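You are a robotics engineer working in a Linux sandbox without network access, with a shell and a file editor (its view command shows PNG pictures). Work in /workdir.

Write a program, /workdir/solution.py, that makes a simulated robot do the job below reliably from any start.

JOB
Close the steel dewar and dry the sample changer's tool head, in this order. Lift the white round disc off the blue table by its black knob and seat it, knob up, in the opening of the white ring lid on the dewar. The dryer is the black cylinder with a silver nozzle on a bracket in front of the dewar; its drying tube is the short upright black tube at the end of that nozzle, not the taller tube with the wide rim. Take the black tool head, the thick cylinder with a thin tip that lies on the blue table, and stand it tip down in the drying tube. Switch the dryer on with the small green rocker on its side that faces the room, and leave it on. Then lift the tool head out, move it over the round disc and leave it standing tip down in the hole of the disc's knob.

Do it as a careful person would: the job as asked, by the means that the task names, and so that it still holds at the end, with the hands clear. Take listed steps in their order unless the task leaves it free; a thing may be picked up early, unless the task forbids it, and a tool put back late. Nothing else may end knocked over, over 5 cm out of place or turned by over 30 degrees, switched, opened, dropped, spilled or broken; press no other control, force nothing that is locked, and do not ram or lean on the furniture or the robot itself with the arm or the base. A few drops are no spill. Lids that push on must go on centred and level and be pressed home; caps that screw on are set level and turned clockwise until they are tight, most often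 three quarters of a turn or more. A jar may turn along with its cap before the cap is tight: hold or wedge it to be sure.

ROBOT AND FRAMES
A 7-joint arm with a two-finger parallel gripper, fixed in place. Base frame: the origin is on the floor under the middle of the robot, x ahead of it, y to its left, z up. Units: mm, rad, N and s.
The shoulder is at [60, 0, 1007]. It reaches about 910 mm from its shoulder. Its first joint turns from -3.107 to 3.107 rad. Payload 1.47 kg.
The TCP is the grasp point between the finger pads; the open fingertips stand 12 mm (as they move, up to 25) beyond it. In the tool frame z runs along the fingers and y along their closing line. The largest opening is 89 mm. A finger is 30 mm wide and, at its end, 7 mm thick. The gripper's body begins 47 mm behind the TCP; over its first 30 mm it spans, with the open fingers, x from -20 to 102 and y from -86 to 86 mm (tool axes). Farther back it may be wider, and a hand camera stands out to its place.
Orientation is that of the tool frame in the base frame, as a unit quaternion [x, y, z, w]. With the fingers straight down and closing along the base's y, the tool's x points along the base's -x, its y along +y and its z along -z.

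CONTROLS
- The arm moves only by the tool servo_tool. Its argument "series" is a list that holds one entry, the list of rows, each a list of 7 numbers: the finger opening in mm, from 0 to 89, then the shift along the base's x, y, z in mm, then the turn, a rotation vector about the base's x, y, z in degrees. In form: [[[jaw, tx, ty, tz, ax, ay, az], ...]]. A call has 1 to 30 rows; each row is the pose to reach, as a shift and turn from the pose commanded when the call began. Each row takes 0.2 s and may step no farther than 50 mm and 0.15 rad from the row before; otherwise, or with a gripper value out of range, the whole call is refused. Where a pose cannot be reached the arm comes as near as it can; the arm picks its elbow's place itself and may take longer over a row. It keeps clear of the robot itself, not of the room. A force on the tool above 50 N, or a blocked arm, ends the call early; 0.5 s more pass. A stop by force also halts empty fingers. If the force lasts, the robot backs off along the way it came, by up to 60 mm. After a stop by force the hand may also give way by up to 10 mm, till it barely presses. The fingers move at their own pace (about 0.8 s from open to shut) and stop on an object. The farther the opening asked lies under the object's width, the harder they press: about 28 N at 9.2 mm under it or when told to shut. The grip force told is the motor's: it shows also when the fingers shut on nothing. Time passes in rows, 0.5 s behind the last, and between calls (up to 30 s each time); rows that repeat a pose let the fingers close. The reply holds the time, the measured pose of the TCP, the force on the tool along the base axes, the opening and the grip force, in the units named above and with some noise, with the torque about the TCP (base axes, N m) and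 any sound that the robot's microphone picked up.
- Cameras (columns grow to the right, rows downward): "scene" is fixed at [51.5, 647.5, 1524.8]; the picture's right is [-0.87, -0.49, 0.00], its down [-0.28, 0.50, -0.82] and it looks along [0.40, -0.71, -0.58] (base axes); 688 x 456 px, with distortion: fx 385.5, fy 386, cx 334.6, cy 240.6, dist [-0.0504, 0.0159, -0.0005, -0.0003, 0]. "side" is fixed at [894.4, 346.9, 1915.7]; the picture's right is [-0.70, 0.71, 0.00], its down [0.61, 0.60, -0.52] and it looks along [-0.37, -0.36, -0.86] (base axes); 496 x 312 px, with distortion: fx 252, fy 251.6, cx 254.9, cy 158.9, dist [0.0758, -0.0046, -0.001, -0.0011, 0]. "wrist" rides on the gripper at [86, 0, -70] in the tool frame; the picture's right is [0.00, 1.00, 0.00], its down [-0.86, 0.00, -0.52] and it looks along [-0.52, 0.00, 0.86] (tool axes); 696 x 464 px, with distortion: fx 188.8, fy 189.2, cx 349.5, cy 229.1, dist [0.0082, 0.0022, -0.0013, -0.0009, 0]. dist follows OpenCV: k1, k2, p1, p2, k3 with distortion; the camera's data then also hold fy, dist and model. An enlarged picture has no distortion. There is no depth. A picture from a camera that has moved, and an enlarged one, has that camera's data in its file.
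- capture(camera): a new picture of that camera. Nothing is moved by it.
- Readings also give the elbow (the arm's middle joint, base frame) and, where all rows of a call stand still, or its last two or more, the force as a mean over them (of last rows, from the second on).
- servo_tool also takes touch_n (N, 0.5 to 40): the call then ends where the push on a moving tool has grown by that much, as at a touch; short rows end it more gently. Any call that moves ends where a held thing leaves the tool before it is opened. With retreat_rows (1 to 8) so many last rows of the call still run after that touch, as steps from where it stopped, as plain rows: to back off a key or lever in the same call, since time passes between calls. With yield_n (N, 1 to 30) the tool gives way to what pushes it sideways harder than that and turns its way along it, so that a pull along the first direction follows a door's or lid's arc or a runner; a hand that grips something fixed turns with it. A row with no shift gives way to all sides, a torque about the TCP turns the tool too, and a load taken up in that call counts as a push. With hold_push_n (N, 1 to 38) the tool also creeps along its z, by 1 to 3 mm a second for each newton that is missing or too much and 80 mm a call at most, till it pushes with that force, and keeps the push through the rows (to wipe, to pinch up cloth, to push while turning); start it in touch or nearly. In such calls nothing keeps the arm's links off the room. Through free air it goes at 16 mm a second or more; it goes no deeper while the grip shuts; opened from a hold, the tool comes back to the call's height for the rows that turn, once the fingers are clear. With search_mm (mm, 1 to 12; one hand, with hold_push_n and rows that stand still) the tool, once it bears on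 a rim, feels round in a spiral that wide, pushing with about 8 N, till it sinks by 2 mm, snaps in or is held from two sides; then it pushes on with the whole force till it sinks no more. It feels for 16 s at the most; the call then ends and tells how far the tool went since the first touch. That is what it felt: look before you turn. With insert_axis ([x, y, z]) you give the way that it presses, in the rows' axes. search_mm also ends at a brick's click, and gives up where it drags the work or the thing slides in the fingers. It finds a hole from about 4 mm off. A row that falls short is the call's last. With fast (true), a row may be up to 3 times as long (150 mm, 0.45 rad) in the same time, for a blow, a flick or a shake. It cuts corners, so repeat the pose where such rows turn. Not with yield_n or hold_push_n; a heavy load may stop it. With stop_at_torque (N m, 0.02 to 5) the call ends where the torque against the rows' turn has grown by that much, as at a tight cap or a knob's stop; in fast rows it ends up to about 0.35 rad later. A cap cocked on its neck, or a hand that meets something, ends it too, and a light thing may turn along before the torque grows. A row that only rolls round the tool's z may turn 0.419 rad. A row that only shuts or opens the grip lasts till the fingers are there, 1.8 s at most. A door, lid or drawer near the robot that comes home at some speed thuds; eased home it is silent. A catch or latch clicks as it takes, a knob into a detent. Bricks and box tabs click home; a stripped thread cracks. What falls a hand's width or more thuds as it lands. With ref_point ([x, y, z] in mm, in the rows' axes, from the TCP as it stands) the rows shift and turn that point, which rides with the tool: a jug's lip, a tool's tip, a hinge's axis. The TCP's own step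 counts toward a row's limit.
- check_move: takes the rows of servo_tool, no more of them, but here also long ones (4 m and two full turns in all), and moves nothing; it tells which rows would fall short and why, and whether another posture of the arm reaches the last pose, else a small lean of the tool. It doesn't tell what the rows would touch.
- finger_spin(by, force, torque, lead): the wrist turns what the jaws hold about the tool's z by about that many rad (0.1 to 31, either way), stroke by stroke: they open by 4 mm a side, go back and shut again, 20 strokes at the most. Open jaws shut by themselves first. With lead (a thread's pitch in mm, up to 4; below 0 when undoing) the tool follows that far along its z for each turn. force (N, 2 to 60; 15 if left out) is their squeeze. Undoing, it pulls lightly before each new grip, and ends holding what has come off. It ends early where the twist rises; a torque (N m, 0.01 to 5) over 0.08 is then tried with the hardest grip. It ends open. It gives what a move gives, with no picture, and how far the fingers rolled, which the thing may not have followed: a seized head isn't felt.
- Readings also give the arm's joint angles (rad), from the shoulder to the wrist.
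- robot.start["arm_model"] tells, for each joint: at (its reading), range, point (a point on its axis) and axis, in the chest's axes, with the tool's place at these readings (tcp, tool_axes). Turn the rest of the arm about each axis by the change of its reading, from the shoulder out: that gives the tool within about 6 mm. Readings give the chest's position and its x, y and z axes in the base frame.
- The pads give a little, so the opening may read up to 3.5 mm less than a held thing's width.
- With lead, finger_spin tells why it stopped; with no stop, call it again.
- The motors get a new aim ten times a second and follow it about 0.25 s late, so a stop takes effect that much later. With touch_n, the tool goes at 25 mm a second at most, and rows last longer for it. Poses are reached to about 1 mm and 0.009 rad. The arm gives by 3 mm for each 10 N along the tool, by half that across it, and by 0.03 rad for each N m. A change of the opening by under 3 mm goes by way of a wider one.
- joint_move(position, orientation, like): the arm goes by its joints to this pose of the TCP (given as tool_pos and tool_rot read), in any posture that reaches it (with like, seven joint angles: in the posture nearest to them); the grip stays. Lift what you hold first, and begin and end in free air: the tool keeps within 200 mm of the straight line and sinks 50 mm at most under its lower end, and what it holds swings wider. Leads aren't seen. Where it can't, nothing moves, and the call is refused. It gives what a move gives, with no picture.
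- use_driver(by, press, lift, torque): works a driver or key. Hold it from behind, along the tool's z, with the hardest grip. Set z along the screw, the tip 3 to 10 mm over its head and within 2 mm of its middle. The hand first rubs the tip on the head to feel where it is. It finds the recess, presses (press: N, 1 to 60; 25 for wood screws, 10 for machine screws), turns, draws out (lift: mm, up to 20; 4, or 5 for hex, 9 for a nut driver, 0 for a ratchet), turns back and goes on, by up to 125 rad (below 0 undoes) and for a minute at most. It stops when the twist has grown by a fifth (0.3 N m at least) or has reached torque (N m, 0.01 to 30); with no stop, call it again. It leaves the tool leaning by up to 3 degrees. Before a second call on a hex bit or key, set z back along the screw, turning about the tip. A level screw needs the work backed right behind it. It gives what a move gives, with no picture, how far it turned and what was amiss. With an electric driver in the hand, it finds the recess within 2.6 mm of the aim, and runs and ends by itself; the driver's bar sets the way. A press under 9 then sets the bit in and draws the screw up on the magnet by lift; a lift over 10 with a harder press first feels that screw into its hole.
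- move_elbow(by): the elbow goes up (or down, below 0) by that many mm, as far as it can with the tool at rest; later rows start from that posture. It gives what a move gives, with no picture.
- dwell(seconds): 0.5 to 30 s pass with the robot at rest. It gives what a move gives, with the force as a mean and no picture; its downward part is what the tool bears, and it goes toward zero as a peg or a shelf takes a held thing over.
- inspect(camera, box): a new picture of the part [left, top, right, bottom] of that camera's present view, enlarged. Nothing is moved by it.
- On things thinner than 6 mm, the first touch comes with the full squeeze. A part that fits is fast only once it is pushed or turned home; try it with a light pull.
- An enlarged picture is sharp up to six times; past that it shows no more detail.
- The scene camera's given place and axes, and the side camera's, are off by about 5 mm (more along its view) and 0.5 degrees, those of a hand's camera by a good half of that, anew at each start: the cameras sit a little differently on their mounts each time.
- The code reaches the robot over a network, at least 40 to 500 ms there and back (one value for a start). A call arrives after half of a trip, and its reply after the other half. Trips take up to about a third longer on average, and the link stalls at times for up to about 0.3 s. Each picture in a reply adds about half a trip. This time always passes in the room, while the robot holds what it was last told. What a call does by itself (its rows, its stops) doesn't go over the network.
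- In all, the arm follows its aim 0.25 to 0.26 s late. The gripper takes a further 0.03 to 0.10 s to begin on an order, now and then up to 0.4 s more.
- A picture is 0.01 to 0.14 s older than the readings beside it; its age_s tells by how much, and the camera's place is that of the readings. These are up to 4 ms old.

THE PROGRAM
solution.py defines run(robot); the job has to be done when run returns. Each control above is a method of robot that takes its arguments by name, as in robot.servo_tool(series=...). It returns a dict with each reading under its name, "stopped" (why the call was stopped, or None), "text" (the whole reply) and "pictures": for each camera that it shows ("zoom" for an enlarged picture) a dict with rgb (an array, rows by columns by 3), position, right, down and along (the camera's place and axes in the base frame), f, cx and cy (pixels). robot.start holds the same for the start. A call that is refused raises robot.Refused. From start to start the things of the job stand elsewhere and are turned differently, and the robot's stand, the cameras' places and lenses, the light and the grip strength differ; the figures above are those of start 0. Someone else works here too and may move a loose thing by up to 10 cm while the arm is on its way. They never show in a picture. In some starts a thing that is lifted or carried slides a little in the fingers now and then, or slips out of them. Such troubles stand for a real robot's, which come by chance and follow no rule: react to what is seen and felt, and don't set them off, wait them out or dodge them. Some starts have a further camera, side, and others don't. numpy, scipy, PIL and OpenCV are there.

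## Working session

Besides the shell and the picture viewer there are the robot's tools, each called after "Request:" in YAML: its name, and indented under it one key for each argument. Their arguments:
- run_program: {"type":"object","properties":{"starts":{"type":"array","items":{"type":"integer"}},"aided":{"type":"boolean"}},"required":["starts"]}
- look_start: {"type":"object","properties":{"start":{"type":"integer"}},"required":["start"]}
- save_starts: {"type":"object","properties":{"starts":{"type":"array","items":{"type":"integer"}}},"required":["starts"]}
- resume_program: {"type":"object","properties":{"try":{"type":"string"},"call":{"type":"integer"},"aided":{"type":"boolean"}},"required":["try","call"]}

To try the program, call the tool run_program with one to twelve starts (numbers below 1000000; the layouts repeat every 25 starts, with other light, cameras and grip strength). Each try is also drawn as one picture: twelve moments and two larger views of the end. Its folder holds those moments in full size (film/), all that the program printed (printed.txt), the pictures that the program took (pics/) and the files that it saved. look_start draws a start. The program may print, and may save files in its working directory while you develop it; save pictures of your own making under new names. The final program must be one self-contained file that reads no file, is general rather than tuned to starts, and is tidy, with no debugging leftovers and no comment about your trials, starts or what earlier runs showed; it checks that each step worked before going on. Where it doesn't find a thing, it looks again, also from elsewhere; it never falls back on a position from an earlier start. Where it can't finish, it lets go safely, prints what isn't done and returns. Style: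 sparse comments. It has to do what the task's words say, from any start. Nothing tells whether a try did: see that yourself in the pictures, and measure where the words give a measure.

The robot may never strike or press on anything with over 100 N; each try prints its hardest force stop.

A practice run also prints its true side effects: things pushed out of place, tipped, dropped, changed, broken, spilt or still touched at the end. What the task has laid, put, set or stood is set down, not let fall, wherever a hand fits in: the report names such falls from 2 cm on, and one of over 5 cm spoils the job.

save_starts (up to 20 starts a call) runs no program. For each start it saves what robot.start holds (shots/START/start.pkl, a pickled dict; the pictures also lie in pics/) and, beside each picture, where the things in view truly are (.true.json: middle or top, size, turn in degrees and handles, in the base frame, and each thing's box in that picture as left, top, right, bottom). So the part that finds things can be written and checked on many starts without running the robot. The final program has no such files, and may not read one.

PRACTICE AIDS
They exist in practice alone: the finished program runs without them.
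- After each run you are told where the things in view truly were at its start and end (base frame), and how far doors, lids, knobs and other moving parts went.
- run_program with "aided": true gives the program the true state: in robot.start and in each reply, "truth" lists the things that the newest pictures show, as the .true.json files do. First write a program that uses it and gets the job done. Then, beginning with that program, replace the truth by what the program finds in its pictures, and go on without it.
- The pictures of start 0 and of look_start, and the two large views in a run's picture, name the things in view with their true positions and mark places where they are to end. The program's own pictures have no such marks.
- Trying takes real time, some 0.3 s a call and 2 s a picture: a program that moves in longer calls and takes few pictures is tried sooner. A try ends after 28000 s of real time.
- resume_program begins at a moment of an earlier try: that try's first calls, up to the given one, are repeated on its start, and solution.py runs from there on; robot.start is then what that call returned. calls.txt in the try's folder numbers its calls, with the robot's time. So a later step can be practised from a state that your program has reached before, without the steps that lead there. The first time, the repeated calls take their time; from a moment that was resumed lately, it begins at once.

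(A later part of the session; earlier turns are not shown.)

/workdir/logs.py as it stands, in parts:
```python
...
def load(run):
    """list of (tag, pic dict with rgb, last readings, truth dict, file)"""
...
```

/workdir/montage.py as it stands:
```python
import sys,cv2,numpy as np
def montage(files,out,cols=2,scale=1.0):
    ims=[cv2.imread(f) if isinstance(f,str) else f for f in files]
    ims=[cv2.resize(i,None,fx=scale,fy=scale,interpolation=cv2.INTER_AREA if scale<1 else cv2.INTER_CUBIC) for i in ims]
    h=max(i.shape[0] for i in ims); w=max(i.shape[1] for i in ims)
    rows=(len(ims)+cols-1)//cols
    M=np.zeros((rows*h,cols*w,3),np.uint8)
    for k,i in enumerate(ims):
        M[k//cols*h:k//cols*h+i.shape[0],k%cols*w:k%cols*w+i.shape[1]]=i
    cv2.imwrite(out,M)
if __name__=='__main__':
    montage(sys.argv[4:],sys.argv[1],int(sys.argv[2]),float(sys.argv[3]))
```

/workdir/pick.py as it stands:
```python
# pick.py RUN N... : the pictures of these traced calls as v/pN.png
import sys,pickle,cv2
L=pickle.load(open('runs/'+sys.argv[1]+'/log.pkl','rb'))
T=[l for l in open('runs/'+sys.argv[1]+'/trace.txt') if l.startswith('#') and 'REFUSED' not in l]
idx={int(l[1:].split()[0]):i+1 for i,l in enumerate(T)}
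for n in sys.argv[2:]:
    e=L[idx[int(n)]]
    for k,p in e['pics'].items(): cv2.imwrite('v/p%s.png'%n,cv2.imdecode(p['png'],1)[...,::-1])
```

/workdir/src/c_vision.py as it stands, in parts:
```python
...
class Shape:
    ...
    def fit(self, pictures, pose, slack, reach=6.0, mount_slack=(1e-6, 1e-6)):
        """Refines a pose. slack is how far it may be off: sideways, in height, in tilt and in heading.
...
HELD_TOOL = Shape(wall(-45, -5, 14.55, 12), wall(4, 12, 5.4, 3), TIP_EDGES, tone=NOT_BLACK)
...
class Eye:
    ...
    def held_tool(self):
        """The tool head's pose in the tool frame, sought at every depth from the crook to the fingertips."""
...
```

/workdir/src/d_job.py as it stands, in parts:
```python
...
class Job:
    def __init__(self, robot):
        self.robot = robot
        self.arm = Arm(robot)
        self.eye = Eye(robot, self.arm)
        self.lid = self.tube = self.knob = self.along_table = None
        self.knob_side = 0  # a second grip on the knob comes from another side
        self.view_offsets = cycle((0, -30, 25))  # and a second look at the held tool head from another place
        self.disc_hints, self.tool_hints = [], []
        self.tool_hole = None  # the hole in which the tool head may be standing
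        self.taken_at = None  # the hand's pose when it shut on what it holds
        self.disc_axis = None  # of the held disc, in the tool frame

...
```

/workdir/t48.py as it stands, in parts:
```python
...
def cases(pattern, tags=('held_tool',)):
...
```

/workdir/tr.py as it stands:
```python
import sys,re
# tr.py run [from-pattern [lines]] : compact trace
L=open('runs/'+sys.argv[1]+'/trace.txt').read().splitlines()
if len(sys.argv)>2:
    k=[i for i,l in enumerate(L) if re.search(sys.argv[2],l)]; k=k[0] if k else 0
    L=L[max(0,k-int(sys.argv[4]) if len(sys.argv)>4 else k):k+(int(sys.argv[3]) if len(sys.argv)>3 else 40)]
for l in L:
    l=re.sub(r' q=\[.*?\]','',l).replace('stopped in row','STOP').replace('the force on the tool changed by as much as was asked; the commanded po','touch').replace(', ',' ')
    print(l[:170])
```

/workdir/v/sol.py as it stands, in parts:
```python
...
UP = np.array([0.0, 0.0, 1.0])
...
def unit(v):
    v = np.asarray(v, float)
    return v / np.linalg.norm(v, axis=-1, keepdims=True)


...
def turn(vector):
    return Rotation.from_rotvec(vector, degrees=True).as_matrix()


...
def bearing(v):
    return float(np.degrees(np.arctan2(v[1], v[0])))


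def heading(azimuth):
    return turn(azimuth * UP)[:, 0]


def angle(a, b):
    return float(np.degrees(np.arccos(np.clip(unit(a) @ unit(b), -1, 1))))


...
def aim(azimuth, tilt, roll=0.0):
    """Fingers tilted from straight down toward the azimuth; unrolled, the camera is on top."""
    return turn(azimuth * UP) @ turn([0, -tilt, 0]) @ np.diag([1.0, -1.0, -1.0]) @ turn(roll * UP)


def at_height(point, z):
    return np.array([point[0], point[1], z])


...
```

```bash
cd /workdir && cat > t62.py <<'E'
from t48 import *
for run in sorted(sum([glob.glob('runs/'+a+'*') for a in sys.argv[1:]],[])):
    try: L=pickle.load(open(run+'/log.pkl','rb'))
    except FileNotFoundError: continue
    tr={}; n=0
    for k,e in enumerate(L):
        tr.update({t['name']:t for t in e['out'].get('truth',[])})
        if e['tag']=='held_tool': n=0
        if e['tag']=='still_holds' and e['call']=='inspect':
            n+=1; t=tr['tool head']
            if t['centre'][2]<1070: continue
            hole=at_height(tr['round disc']['centre'],1039.)
            rot=Rotation.from_quat(e['last']['tool_rot']).as_matrix(); az=bearing(rot[:,2])
            axis=aim(az,t['tilt'])[:,2]
            side=heading(t['yaw']); side=unit(side-(side@axis)*axis)
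            tip=np.array(t['centre'])+4.5*side+92.5*axis
            at=tip+(hole[2]-8-tip[2])/axis[2]*axis
            d=(at-hole)@turn(az*UP)
            stopped=bool(L[k-2]['out'].get('stopped'))
            print(run[5:],n,'t',t['tilt'],'tipz %.1f'%(tip[2]-1039),'fore %.1f left %.1f'%tuple(d[:2]),'STOP' if stopped else '', L[k-2]['out']['ft_force'] if stopped else '', end='   ' if n==1 else '\n')
E
python3 t62.py 055 058 062 063 065
```

```text
055_start25 1 t 20 tipz 8.6 fore 0.8 left -0.7     055_start25 2 t 15 tipz -12.2 fore 3.0 left -0.8  
055_start33 1 t 19 tipz 10.0 fore 0.2 left -0.8     055_start33 2 t 16 tipz -10.7 fore 2.0 left -3.1  
055_start35 1 t 20 tipz 8.6 fore 1.5 left -0.5     055_start35 2 t 16 tipz -12.7 fore 1.1 left -0.7  
055_start35 1 t 20 tipz 10.6 fore 1.2 left -1.4     055_start35 2 t 16 tipz -10.7 fore 1.6 left -1.7  
055_start36 1 t 21 tipz 8.2 fore 0.4 left 0.9     055_start36 2 t 16 tipz -13.7 fore -0.1 left -1.3  
055_start37 1 t 20 tipz 9.6 fore 1.1 left 0.4     055_start37 2 t 16 tipz -11.7 fore 0.6 left 0.3  
055_start39 1 t 21 tipz 14.2 fore 13.4 left -1.7     055_start39 2 t 18 tipz -0.6 fore 8.6 left -0.8 STOP [-1.6, -0.3, -2.5]
055_start39 1 t 21 tipz 9.2 fore 0.3 left -0.3     055_start39 2 t 16 tipz -11.7 fore 0.1 left -0.0  
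055_start44 1 t 21 tipz 8.2 fore 1.0 left 0.2     055_start44 2 t 16 tipz -13.7 fore 1.5 left -0.5  
055_start47 1 t 18 tipz 10.4 fore -4.1 left 0.3     055_start47 2 t 15 tipz 1.8 fore -5.6 left 0.2 STOP [-0.1, 0.6, -1.6]
055_start47 1 t 19 tipz 10.0 fore -0.9 left 0.3     055_start47 2 t 13 tipz -11.1 fore -1.4 left -0.2  
058_start52 1 t 19 tipz 10.0 fore -0.1 left 0.6     058_start52 2 t 15 tipz -12.2 fore -0.3 left -1.6  
058_start53 1 t 20 tipz 7.6 fore 2.3 left 0.7     058_start53 2 t 15 tipz -14.2 fore 0.4 left 0.8  
058_start56 1 t 19 tipz 13.0 fore 18.5 left -0.2     058_start56 2 t 17 tipz 0.8 fore 15.2 left -0.7 STOP [0.2, 0.6, -1.1]
058_start56 1 t 20 tipz 10.6 fore 0.1 left -0.9     058_start56 2 t 16 tipz -10.7 fore 0.1 left -0.7  
058_start58 1 t 20 tipz 8.6 fore 0.0 left 0.7     058_start58 2 t 15 tipz -12.2 fore 1.1 left 0.2  
058_start61 1 t 21 tipz 8.2 fore 1.3 left -0.7     058_start61 2 t 16 tipz -11.7 fore 0.5 left -0.4  
058_start62 1 t 19 tipz 9.0 fore -2.9 left 1.4     058_start62 2 t 17 tipz 1.8 fore -2.8 left 0.4 STOP [-1.1, 0.1, -1.7]
058_start62 1 t 20 tipz 8.6 fore 0.8 left 0.6     058_start62 2 t 16 tipz -11.7 fore 0.7 left 0.1  
058_start64 1 t 21 tipz 9.2 fore 1.6 left -0.1     058_start64 2 t 16 tipz -11.7 fore 0.8 left 1.0  
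058_start65 1 t 18 tipz 9.4 fore 2.0 left -0.5     058_start65 2 t 14 tipz -12.7 fore 0.6 left 1.2  
058_start69 1 t 20 tipz 8.6 fore 2.2 left 1.2     058_start69 2 t 15 tipz -13.2 fore 0.8 left 0.9  
058_start72 1 t 21 tipz 9.2 fore -0.4 left 0.6     058_start72 2 t 16 tipz -11.7 fore -0.5 left 1.0  
062_start78 1 t 20 tipz 8.6 fore -0.4 left 0.1     062_start78 2 t 15 tipz -12.2 fore -1.2 left 0.6  
062_start79 1 t 20 tipz 8.6 fore 0.1 left -0.4     062_start79 2 t 15 tipz -11.2 fore 0.9 left -0.3  
062_start83 1 t 26 tipz 13.8 fore 13.3 left 0.9     062_start83 2 t 23 tipz -0.4 fore 8.9 left 0.8 STOP [-0.3, 2.2, -4.0]
062_start83 1 t 21 tipz 8.2 fore 1.7 left 0.6     062_start83 2 t 15 tipz -13.2 fore -0.4 left 0.9  
062_start85 1 t 19 tipz 12.0 fore 9.8 left -1.4     062_start85 2 t 16 tipz -2.7 fore 5.1 left 0.2 STOP [-0.7, -0.7, -2.1]
062_start85 1 t 19 tipz 10.0 fore 0.2 left -0.6     062_start85 2 t 15 tipz -12.2 fore -1.2 left -0.8  
062_start94 1 t 19 tipz 8.0 fore 0.2 left 1.2     062_start94 2 t 14 tipz -12.7 fore 0.8 left 0.2  
063_start51 1 t 20 tipz 9.6 fore 2.0 left 0.4     063_start51 2 t 16 tipz -10.7 fore 0.7 left -0.6  
063_start55 1 t 21 tipz 7.2 fore 0.4 left 0.9     063_start55 2 t 16 tipz -13.7 fore 0.4 left -0.3  
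063_start57 1 t 21 tipz 8.9 fore 0.6 left -0.8     063_start57 2 t 17 tipz -11.4 fore 2.1 left -0.7  
063_start59 1 t 21 tipz 7.2 fore 1.1 left 1.1     063_start59 2 t 16 tipz -12.7 fore 2.0 left 0.7  
063_start63 1 t 18 tipz 8.3 fore 1.6 left 2.4     063_start63 2 t 15 tipz -13.0 fore 3.3 left 1.5  
063_start66 1 t 20 tipz 8.6 fore 1.0 left -0.1     063_start66 2 t 16 tipz -11.7 fore 1.7 left 0.5  
063_start67 1 t 20 tipz 8.6 fore 0.6 left -1.6     063_start67 2 t 16 tipz -11.7 fore 1.5 left -1.4  
063_start68 1 t 19 tipz 8.0 fore -1.1 left 0.3     063_start68 2 t 15 tipz -12.2 fore 0.7 left -0.2  
063_start70 1 t 20 tipz 8.6 fore 1.3 left -1.6     063_start70 2 t 15 tipz -12.2 fore -0.0 left -1.7  
063_start71 1 t 21 tipz 14.2 fore 15.8 left 0.4     063_start71 2 t 18 tipz 0.4 fore 11.5 left 0.5 STOP [-1.7, 0.9, -2.6]
063_start71 1 t 21 tipz 8.2 fore 1.5 left 0.4     063_start71 2 t 16 tipz -11.7 fore 1.7 left 0.6  
063_start73 1 t 20 tipz 5.6 fore 0.5 left 0.6     063_start73 2 t 17 tipz -15.2 fore 1.9 left 0.3  
063_start74 1 t 19 tipz 8.0 fore 0.5 left -1.7     063_start74 2 t 16 tipz -12.7 fore 1.2 left -1.4  
065_start51 1 t 21 tipz 9.2 fore 0.5 left -0.2     065_start51 2 t 16 tipz -10.7 fore 0.6 left -0.4  
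065_start51 1 t 21 tipz 9.2 fore 0.6 left 1.0     065_start51 2 t 16 tipz -11.7 fore 0.4 left -0.5  
065_start51 1 t 23 tipz 12.6 fore 6.6 left -0.4     065_start51 2 t 19 tipz -8.0 fore 4.0 left -0.5  
065_start51 1 t 21 tipz 9.2 fore 17.7 left 0.2     065_start51 2 t 18 tipz 0.4 fore 11.2 left -1.0 STOP [-0.6, 0.4, -1.4]
065_start51 1 t 17 tipz 9.8 fore -5.5 left 0.6     065_start51 2 t 14 tipz 1.3 fore -6.3 left 0.0 STOP [0.7, -0.4, -0.9]
065_start51 1 t 20 tipz 11.6 fore 4.8 left 1.1     065_start51 2 t 17 tipz -9.2 fore 4.7 left 0.1  
065_start51 1 t 21 tipz 9.2 fore 0.7 left 0.5     065_start51 2 t 16 tipz -11.7 fore 0.5 left 0.2  
```

```bash
cd /workdir && for r in 063_start71 062_start85 058_start56 055_start39 055_start47; do echo == $r; python3 tr.py $r "tip missed" 18 15 | grep -v ">>" | sed 's/| round disc//' | cut -c1-150; done
```

```text
== 063_start71
#118 dwell t=242 p=[618.8 -246.2 1203.4] F=[0.6 -1.1 -4.1] o=29.2  
#119 inspect held_tool  [629.0 -218.0 1023.0] t0 y89.0 | tool head [624.0 -247.0 1185.0] t25 y8.0
      BEST held_tool q=0.76 [62.4 0.6 18.3] tilt 66.7 az -1
      BEST held_tool q=0.74 [62.4 0.6 18.4] tilt 66.9 az -1
      BEST held_tool q=0.86 [64.3 0.0 19.9] tilt 78.0 az 0
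      BEST held_tool q=0.88 [64.2 0.0 19.9] tilt 78.4 az 0
#120 servo t=247 p=[594.7 -217.3 1157.0] F=[-0.1 0.1 -3.7] o=29.2  
#121 dwell t=249 p=[594.8 -217.3 1156.7] F=[0.4 1.2 -3.7] o=29.2  
#122 inspect still_holds  [629.0 -218.0 1023.0] t0 y89.0 | tool head [599.0 -218.0 1138.0] t21 y11.0
      STILL q=0.83
#123 servo t=251 p=[603.2 -217.4 1145.3] F=[-1.7 0.9 -2.6] o=29.2 STOP 3: touchs 
#124 dwell t=252 p=[602.9 -217.4 1145.2] F=[-0.9 0.2 -1.2] o=29.2  
#125 inspect still_holds  [630.0 -218.0 1023.0] t0 y89.0 | tool head [606.0 -218.0 1126.0] t18 y11.0
      STILL q=0.79
!! stand_tool after call 125: the tool head's tip missed the hole
#126 dwell t=254 p=[602.9 -217.4 1145.2] F=[-0.4 -0.3 -0.9] o=29.2  
#127 servo t=255 p=[602.4 -216.9 1184.7] F=[-0.6 -0.3 -3.6] o=29.2  
#128 joint t=257 p=[638.7 -194.9 1203.7] F=[-0.5 0.2 -4.2] o=29.2  
#129 dwell t=259 p=[638.7 -195.0 1203.8] F=[-0.7 -0.4 -4.8] o=29.2  
#130 inspect held_tool  [630.0 -218.0 1023.0] t0 y89.0 | tool head [644.0 -196.0 1185.0] t24 y13.0
      BEST held_tool q=0.86 [62.3 -0.3 22.8] tilt 69.6 az 0
      BEST held_tool q=0.88 [62.4 -0.3 22.9] tilt 69.7 az 0
      BEST held_tool q=0.88 [62.3 -0.3 22.9] tilt 69.6 az 0
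      BEST held_tool q=0.88 [62.4 -0.3 22.9] tilt 69.6 az 0
#131 servo t=264 p=[583.3 -217.6 1151.1] F=[0.4 0.0 -4.3] o=29.2  
#132 dwell t=266 p=[583.6 -217.4 1151.5] F=[-0.5 -0.1 -3.7] o=29.2  
#133 inspect still_holds  [630.0 -218.0 1023.0] t0 y89.0 | tool head [588.0 -218.0 1132.0] t21 y11.0
      STILL q=0.86
== 062_start85
#136 dwell t=244 p=[670.8 -196.6 1204.1] F=[-0.8 0.0 -4.3] o=29.0  
#137 inspect held_tool  [679.0 -167.0 1023.0] t0 y23.0 | tool head [674.0 -197.0 1178.0] t23 y14.0
      BEST held_tool q=0.84 [70.3 -0.1 16.0] tilt 69.5 az 1
      BEST held_tool q=0.92 [71.7 0.3 17.5] tilt 77.4 az -1
      BEST held_tool q=0.94 [71.8 0.3 17.5] tilt 77.7 az -1
      BEST held_tool q=0.94 [71.9 0.3 17.3] tilt 78.1 az -1
#138 servo t=249 p=[646.9 -170.9 1163.8] F=[0.3 0.1 -3.4] o=29.0  
#139 dwell t=250 p=[647.0 -171.2 1164.0] F=[0.5 -1.0 -3.4] o=29.0  
#140 inspect still_holds  [679.0 -167.0 1023.0] t0 y23.0 | tool head [648.0 -172.0 1137.0] t19 y17.0
      STILL q=0.90
#141 servo t=252 p=[654.7 -170.8 1152.0] F=[-0.7 -0.7 -2.1] o=29.0 STOP 3: touchs 
#142 dwell t=253 p=[654.1 -170.8 1150.9] F=[0.0 0.6 -4.8] o=29.0  
#143 inspect still_holds  [680.0 -168.0 1023.0] t0 y23.0 | tool head [654.0 -171.0 1124.0] t16 y16.0
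      STILL q=0.90
!! stand_tool after call 143: the tool head's tip missed the hole
#144 dwell t=255 p=[654.1 -170.9 1151.0] F=[-0.3 -0.1 -3.9] o=29.0  
#145 servo t=256 p=[652.0 -171.3 1189.6] F=[0.4 0.3 -4.7] o=29.0  
#146 joint t=258 p=[685.8 -144.0 1204.0] F=[0.1 -0.2 -4.8] o=29.0  
#147 dwell t=259 p=[685.8 -144.1 1203.9] F=[-0.1 0.1 -4.4] o=29.0  
#148 inspect held_tool  [680.0 -168.0 1023.0] t0 y23.0 | tool head [689.0 -144.0 1177.0] t23 y19.0
      BEST held_tool q=0.90 [70.6 0.7 20.3] tilt 72.5 az -0
      BEST held_tool q=0.95 [70.6 0.7 20.3] tilt 72.5 az -0
      BEST held_tool q=0.93 [70.6 0.7 20.4] tilt 72.6 az -0
      BEST held_tool q=0.91 [70.6 0.7 20.4] tilt 72.5 az -0
#149 servo t=265 p=[638.6 -172.3 1161.7] F=[0.4 -0.2 -4.7] o=29.0  
#150 dwell t=266 p=[638.7 -172.3 1161.9] F=[0.5 0.6 -3.2] o=29.0  
#151 inspect still_holds  [680.0 -168.0 1023.0] t0 y23.0 | tool head [640.0 -173.0 1135.0] t19 y17.0
      STILL q=0.97
== 058_start56
#132 dwell t=264 p=[579.6 300.7 1203.9] F=[1.3 0.1 -4.3] o=29.0  
#133 inspect held_tool  [563.0 326.0 1023.0] t0 y149.0 | tool head [583.0 304.0 1184.0] t24 y63.0
      BEST held_tool q=0.72 [64.1 -0.8 17.6] tilt 67.9 az 1
      BEST held_tool q=0.83 [64.0 -0.3 22.2] tilt 71.2 az -0
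      BEST held_tool q=0.83 [63.9 -0.2 22.4] tilt 71.4 az -0
      BEST held_tool q=0.84 [65.2 -0.7 16.4] tilt 83.1 az -0
#134 servo t=269 p=[547.1 305.1 1157.6] F=[0.5 1.2 -4.4] o=29.0  
#135 dwell t=270 p=[547.8 304.9 1157.9] F=[-0.3 0.2 -4.5] o=29.0  
#136 inspect still_holds  [563.0 326.0 1023.0] t0 y149.0 | tool head [550.0 307.0 1138.0] t19 y65.0
      STILL q=0.66
#137 servo t=273 p=[551.6 310.0 1147.3] F=[0.2 0.6 -1.1] o=29.0 STOP 3: touchs 
#138 dwell t=274 p=[551.1 309.3 1147.2] F=[0.5 1.3 -1.6] o=29.0  
#139 inspect still_holds  [563.0 327.0 1023.0] t0 y149.0 | tool head [553.0 311.0 1127.0] t17 y65.0
      STILL q=0.66
!! stand_tool after call 139: the tool head's tip missed the hole
#140 dwell t=276 p=[551.1 309.3 1147.2] F=[-1.1 0.8 -0.7] o=29.0  
#141 joint t=278 p=[550.9 308.8 1162.0] F=[-0.6 -0.9 -4.2] o=29.0  
#142 joint t=279 p=[549.6 347.3 1204.5] F=[-0.2 0.1 -4.5] o=29.0  
#143 dwell t=281 p=[549.6 347.0 1204.1] F=[-0.3 0.2 -4.7] o=29.0  
#144 inspect held_tool  [563.0 327.0 1023.0] t0 y149.0 | tool head [553.0 350.0 1185.0] t23 y68.0
      BEST held_tool q=0.81 [64.4 -0.6 19.2] tilt 68.9 az 1
      BEST held_tool q=0.95 [64.1 -0.2 22.8] tilt 72.0 az 0
      BEST held_tool q=0.95 [64.1 -0.2 22.9] tilt 72.1 az 0
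      BEST held_tool q=0.97 [64.2 -0.2 22.8] tilt 72.1 az 0
#145 servo t=286 p=[536.6 289.8 1154.6] F=[-0.8 0.2 -3.4] o=29.0  
#146 dwell t=287 p=[536.6 290.2 1154.6] F=[0.5 0.2 -4.8] o=29.0  
#147 inspect still_holds  [563.0 327.0 1023.0] t0 y149.0 | tool head [539.0 292.0 1135.0] t20 y65.0
      STILL q=0.88
== 055_start39
#117 dwell t=232 p=[543.8 263.8 1204.0] F=[0.2 -0.4 -4.7] o=29.2  
#118 inspect held_tool  [528.0 290.0 1023.0] t0 y-70.0 | tool head [548.0 267.0 1186.0] t24 y61.0
      BEST held_tool q=0.79 [62.0 0.3 22.9] tilt 70.8 az -0
      BEST held_tool q=0.72 [62.2 -0.3 18.3] tilt 67.6 az 1
      BEST held_tool q=0.81 [63.5 0.3 20.0] tilt 78.5 az 0
      BEST held_tool q=0.76 [59.3 0.3 19.7] tilt 77.9 az 0
#119 servo t=237 p=[506.7 260.6 1156.2] F=[0.2 0.2 -5.0] o=29.2  
#120 dwell t=238 p=[506.8 260.9 1156.4] F=[0.5 0.3 -3.8] o=29.2  
#121 inspect still_holds  [528.0 290.0 1023.0] t0 y-70.0 | tool head [510.0 263.0 1138.0] t21 y63.0
      STILL q=0.74
#122 servo t=240 p=[511.9 267.5 1143.7] F=[-1.6 -0.3 -2.5] o=29.2 STOP 3: touchs 
#123 dwell t=241 p=[511.9 267.4 1143.7] F=[-0.3 0.1 -3.7] o=29.2  
#124 inspect still_holds  [529.0 291.0 1023.0] t0 y-70.0 | tool head [514.0 269.0 1125.0] t18 y63.0
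      STILL q=0.79
!! stand_tool after call 124: the tool head's tip missed the hole
#125 dwell t=242 p=[512.0 267.4 1143.9] F=[0.8 -0.2 -3.6] o=29.2  
#126 joint t=245 p=[511.6 267.1 1158.6] F=[0.6 0.2 -4.2] o=29.2  
#127 joint t=247 p=[515.0 310.4 1204.4] F=[-0.2 1.1 -4.7] o=29.2  
#128 dwell t=248 p=[515.0 310.0 1204.1] F=[-0.2 0.0 -3.9] o=29.2  
#129 inspect held_tool  [529.0 291.0 1023.0] t0 y-70.0 | tool head [518.0 314.0 1186.0] t24 y66.0
      BEST held_tool q=0.86 [62.2 0.0 22.1] tilt 70.4 az 0
      BEST held_tool q=0.86 [62.2 0.0 22.1] tilt 70.5 az 0
      BEST held_tool q=0.86 [62.2 0.0 22.1] tilt 70.5 az 0
      BEST held_tool q=0.86 [62.2 0.0 22.2] tilt 70.5 az 0
#130 servo t=253 p=[500.1 253.6 1150.7] F=[-0.7 -0.5 -3.9] o=29.2  
#131 dwell t=254 p=[500.1 253.9 1151.0] F=[-0.4 -0.2 -3.9] o=29.2  
#132 inspect still_holds  [529.0 291.0 1023.0] t0 y-70.0 | tool head [503.0 256.0 1133.0] t21 y63.0
      STILL q=0.88
== 055_start47
#117 dwell t=278 p=[544.3 265.5 1203.8] F=[1.6 -0.6 -4.7] o=29.0  
#118 inspect held_tool  [528.0 290.0 1023.0] t0 y-119.0 | tool head [547.0 268.0 1185.0] t24 y61.0
      BEST held_tool q=0.78 [64.4 0.2 24.0] tilt 68.2 az -0
      BEST held_tool q=0.78 [64.2 0.2 23.8] tilt 68.6 az -0
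      BEST held_tool q=0.76 [64.2 0.2 23.8] tilt 68.8 az -0
      BEST held_tool q=0.76 [64.2 0.2 23.8] tilt 68.9 az -0
#119 servo t=284 p=[500.0 254.7 1154.6] F=[-0.6 -0.3 -4.6] o=29.0  
#120 dwell t=285 p=[500.2 254.8 1154.5] F=[0.6 -0.9 -3.9] o=29.0  
#121 inspect still_holds  [528.0 290.0 1023.0] t0 y-119.0 | tool head [502.0 256.0 1136.0] t18 y64.0
      STILL q=0.71
#122 servo t=288 p=[505.4 261.8 1147.7] F=[-0.1 0.6 -1.6] o=29.0 STOP 4: touchs 
#123 dwell t=289 p=[504.9 261.3 1147.6] F=[0.8 0.6 0.7] o=29.0  
#124 inspect still_holds  [528.0 290.0 1023.0] t0 y-119.0 | tool head [506.0 261.0 1129.0] t15 y64.0
      STILL q=0.74
!! stand_tool after call 124: the tool head's tip missed the hole
#125 dwell t=292 p=[504.8 261.1 1147.7] F=[0.6 0.4 2.4] o=29.0  
#126 joint t=295 p=[505.0 260.6 1164.0] F=[-0.9 -0.5 -4.0] o=29.0  
#127 joint t=299 p=[515.0 311.8 1204.0] F=[-0.6 0.1 -3.3] o=29.0  
#128 dwell t=300 p=[515.1 311.8 1204.0] F=[0.3 -0.9 -3.6] o=29.0  
#129 inspect held_tool  [528.0 290.0 1023.0] t0 y-119.0 | tool head [518.0 315.0 1186.0] t24 y67.0
      BEST held_tool q=0.84 [63.8 0.2 22.3] tilt 68.1 az 0
      BEST held_tool q=0.83 [63.8 0.2 22.3] tilt 68.0 az 0
      BEST held_tool q=0.84 [63.8 0.2 22.4] tilt 68.2 az 0
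      BEST held_tool q=0.84 [63.8 0.2 22.4] tilt 68.2 az 0
#130 servo t=307 p=[501.5 255.7 1153.8] F=[0.2 -0.7 -4.0] o=29.0  
#131 dwell t=309 p=[501.5 255.7 1153.8] F=[0.4 0.2 -5.2] o=29.0  
#132 inspect still_holds  [528.0 290.0 1023.0] t0 y-119.0 | tool head [503.0 257.0 1135.0] t19 y64.0
      STILL q=0.79
```

```bash
cd /workdir && python3 pick.py 063_start71 119 130 122 && cp v/p119.png v/a1.png && cp v/p130.png v/a2.png && cp v/p122.png v/a3.png && python3 pick.py 058_start56 133 144 136 && python3 montage.py v/m.png 3 0.62 v/a1.png v/a2.png v/a3.png v/p133.png v/p144.png v/p136.png
```

```text
(no output)
```

View /workdir/v/m.png

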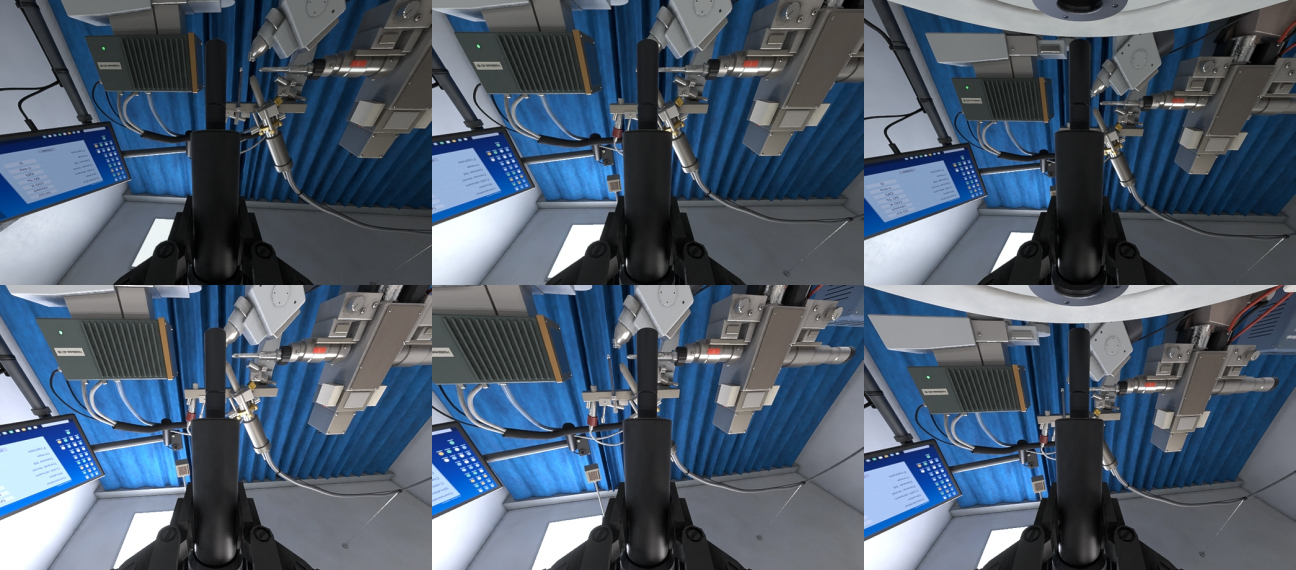

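```bash
cd /workdir && cat > t63.py <<'E'
from t48 import *
from multiprocessing import Pool
class E(Eye):
    def __init__(s,P): s.P=P
    def hand_view(s): return s.P
def est(P):
    try:
        p=E(P).held_tool(); return 'sl %.1f q %.2f'%(angle(p.axis,UP),HELD_TOOL.fit([P],p,(0.3,)*4,1.5)[1])
    except Trouble: return 'none'
def work(c):
    a,b=c
    M=copy(a[2]); M.rgb=np.maximum(a[2].rgb,b[2].rgb)
    true=angle(a[5][:,2],-UP)-a[6]['tilt']
    return '%s %d %d true %.1f | %s | %s | merged %s'%(a[0],a[1],b[1],true,est(a[2]),est(b[2]),est(M))
if __name__=='__main__':
    cv2.setNumThreads(1); C=[]
    for pat in sys.argv[1:]:
        cs=[c for c in cases(pat) if c[6]['centre'][2]>1150]
        C+=[(a,b) for a,b in zip(cs,cs[1:]) if a[0]==b[0] and b[1]-a[1]<14]
    with Pool(2) as p:
        for s in p.imap(work,C): print(s)
E
python3 t63.py 050 055 058 062 063 065; python3 - <<'E'
import json,glob
for f in sorted(glob.glob('/workdir/shots/0/pics/*true.json'))[:3]:
    d=json.load(open(f)); d=d if isinstance(d,list) else d.get('things',d)
    print([ (t['name']) for t in d])
E
grep -il "tall" *.py src/*.py | head
```

```text
055_start39 118 129 true 71.0 | sl 71.0 q 0.78 | sl 70.4 q 0.81 | merged sl 69.8 q 0.86
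055_start47 118 129 true 71.1 | sl 72.2 q 0.90 | sl 68.0 q 0.84 | merged sl 68.1 q 0.84
058_start56 133 144 true 71.1 | sl 71.0 q 0.84 | sl 72.0 q 0.95 | merged sl 70.1 q 0.90
058_start62 118 129 true 71.2 | sl 69.4 q 0.81 | sl 70.8 q 0.84 | merged sl 70.9 q 0.90
062_start83 119 130 true 64.8 | sl 71.7 q 0.88 | sl 64.5 q 0.90 | merged sl 64.5 q 0.91
062_start85 137 148 true 72.1 | sl 77.9 q 0.92 | sl 72.5 q 0.93 | merged sl 74.0 q 0.86
063_start71 119 130 true 69.9 | sl 78.2 q 0.90 | sl 69.7 q 0.90 | merged sl 69.7 q 0.88
['round disc', 'ring lid seat', 'tool head', 'drying tube', 'disc port']
['round disc', 'ring lid seat', 'tool head', 'drying tube', 'disc port']
['round disc', 'ring lid seat', 'tool head', 'drying tube', 'disc port']
solution.py
t32.py
src/d_job.py
```

```bash
cd /workdir && sed -i 's/cycle((0, -30, 25))  # and/cycle((0, 25, -30))  # and/' src/d_job.py && grep -n "view_offsets =" src/d_job.py && rm -rf src_v8 && cp -r src src_v8 && sh mk.sh dev
```

```text
20:        self.view_offsets = cycle((0, 25, -30))  # and a second look at the held tool head from another place
1064 solution.py
```

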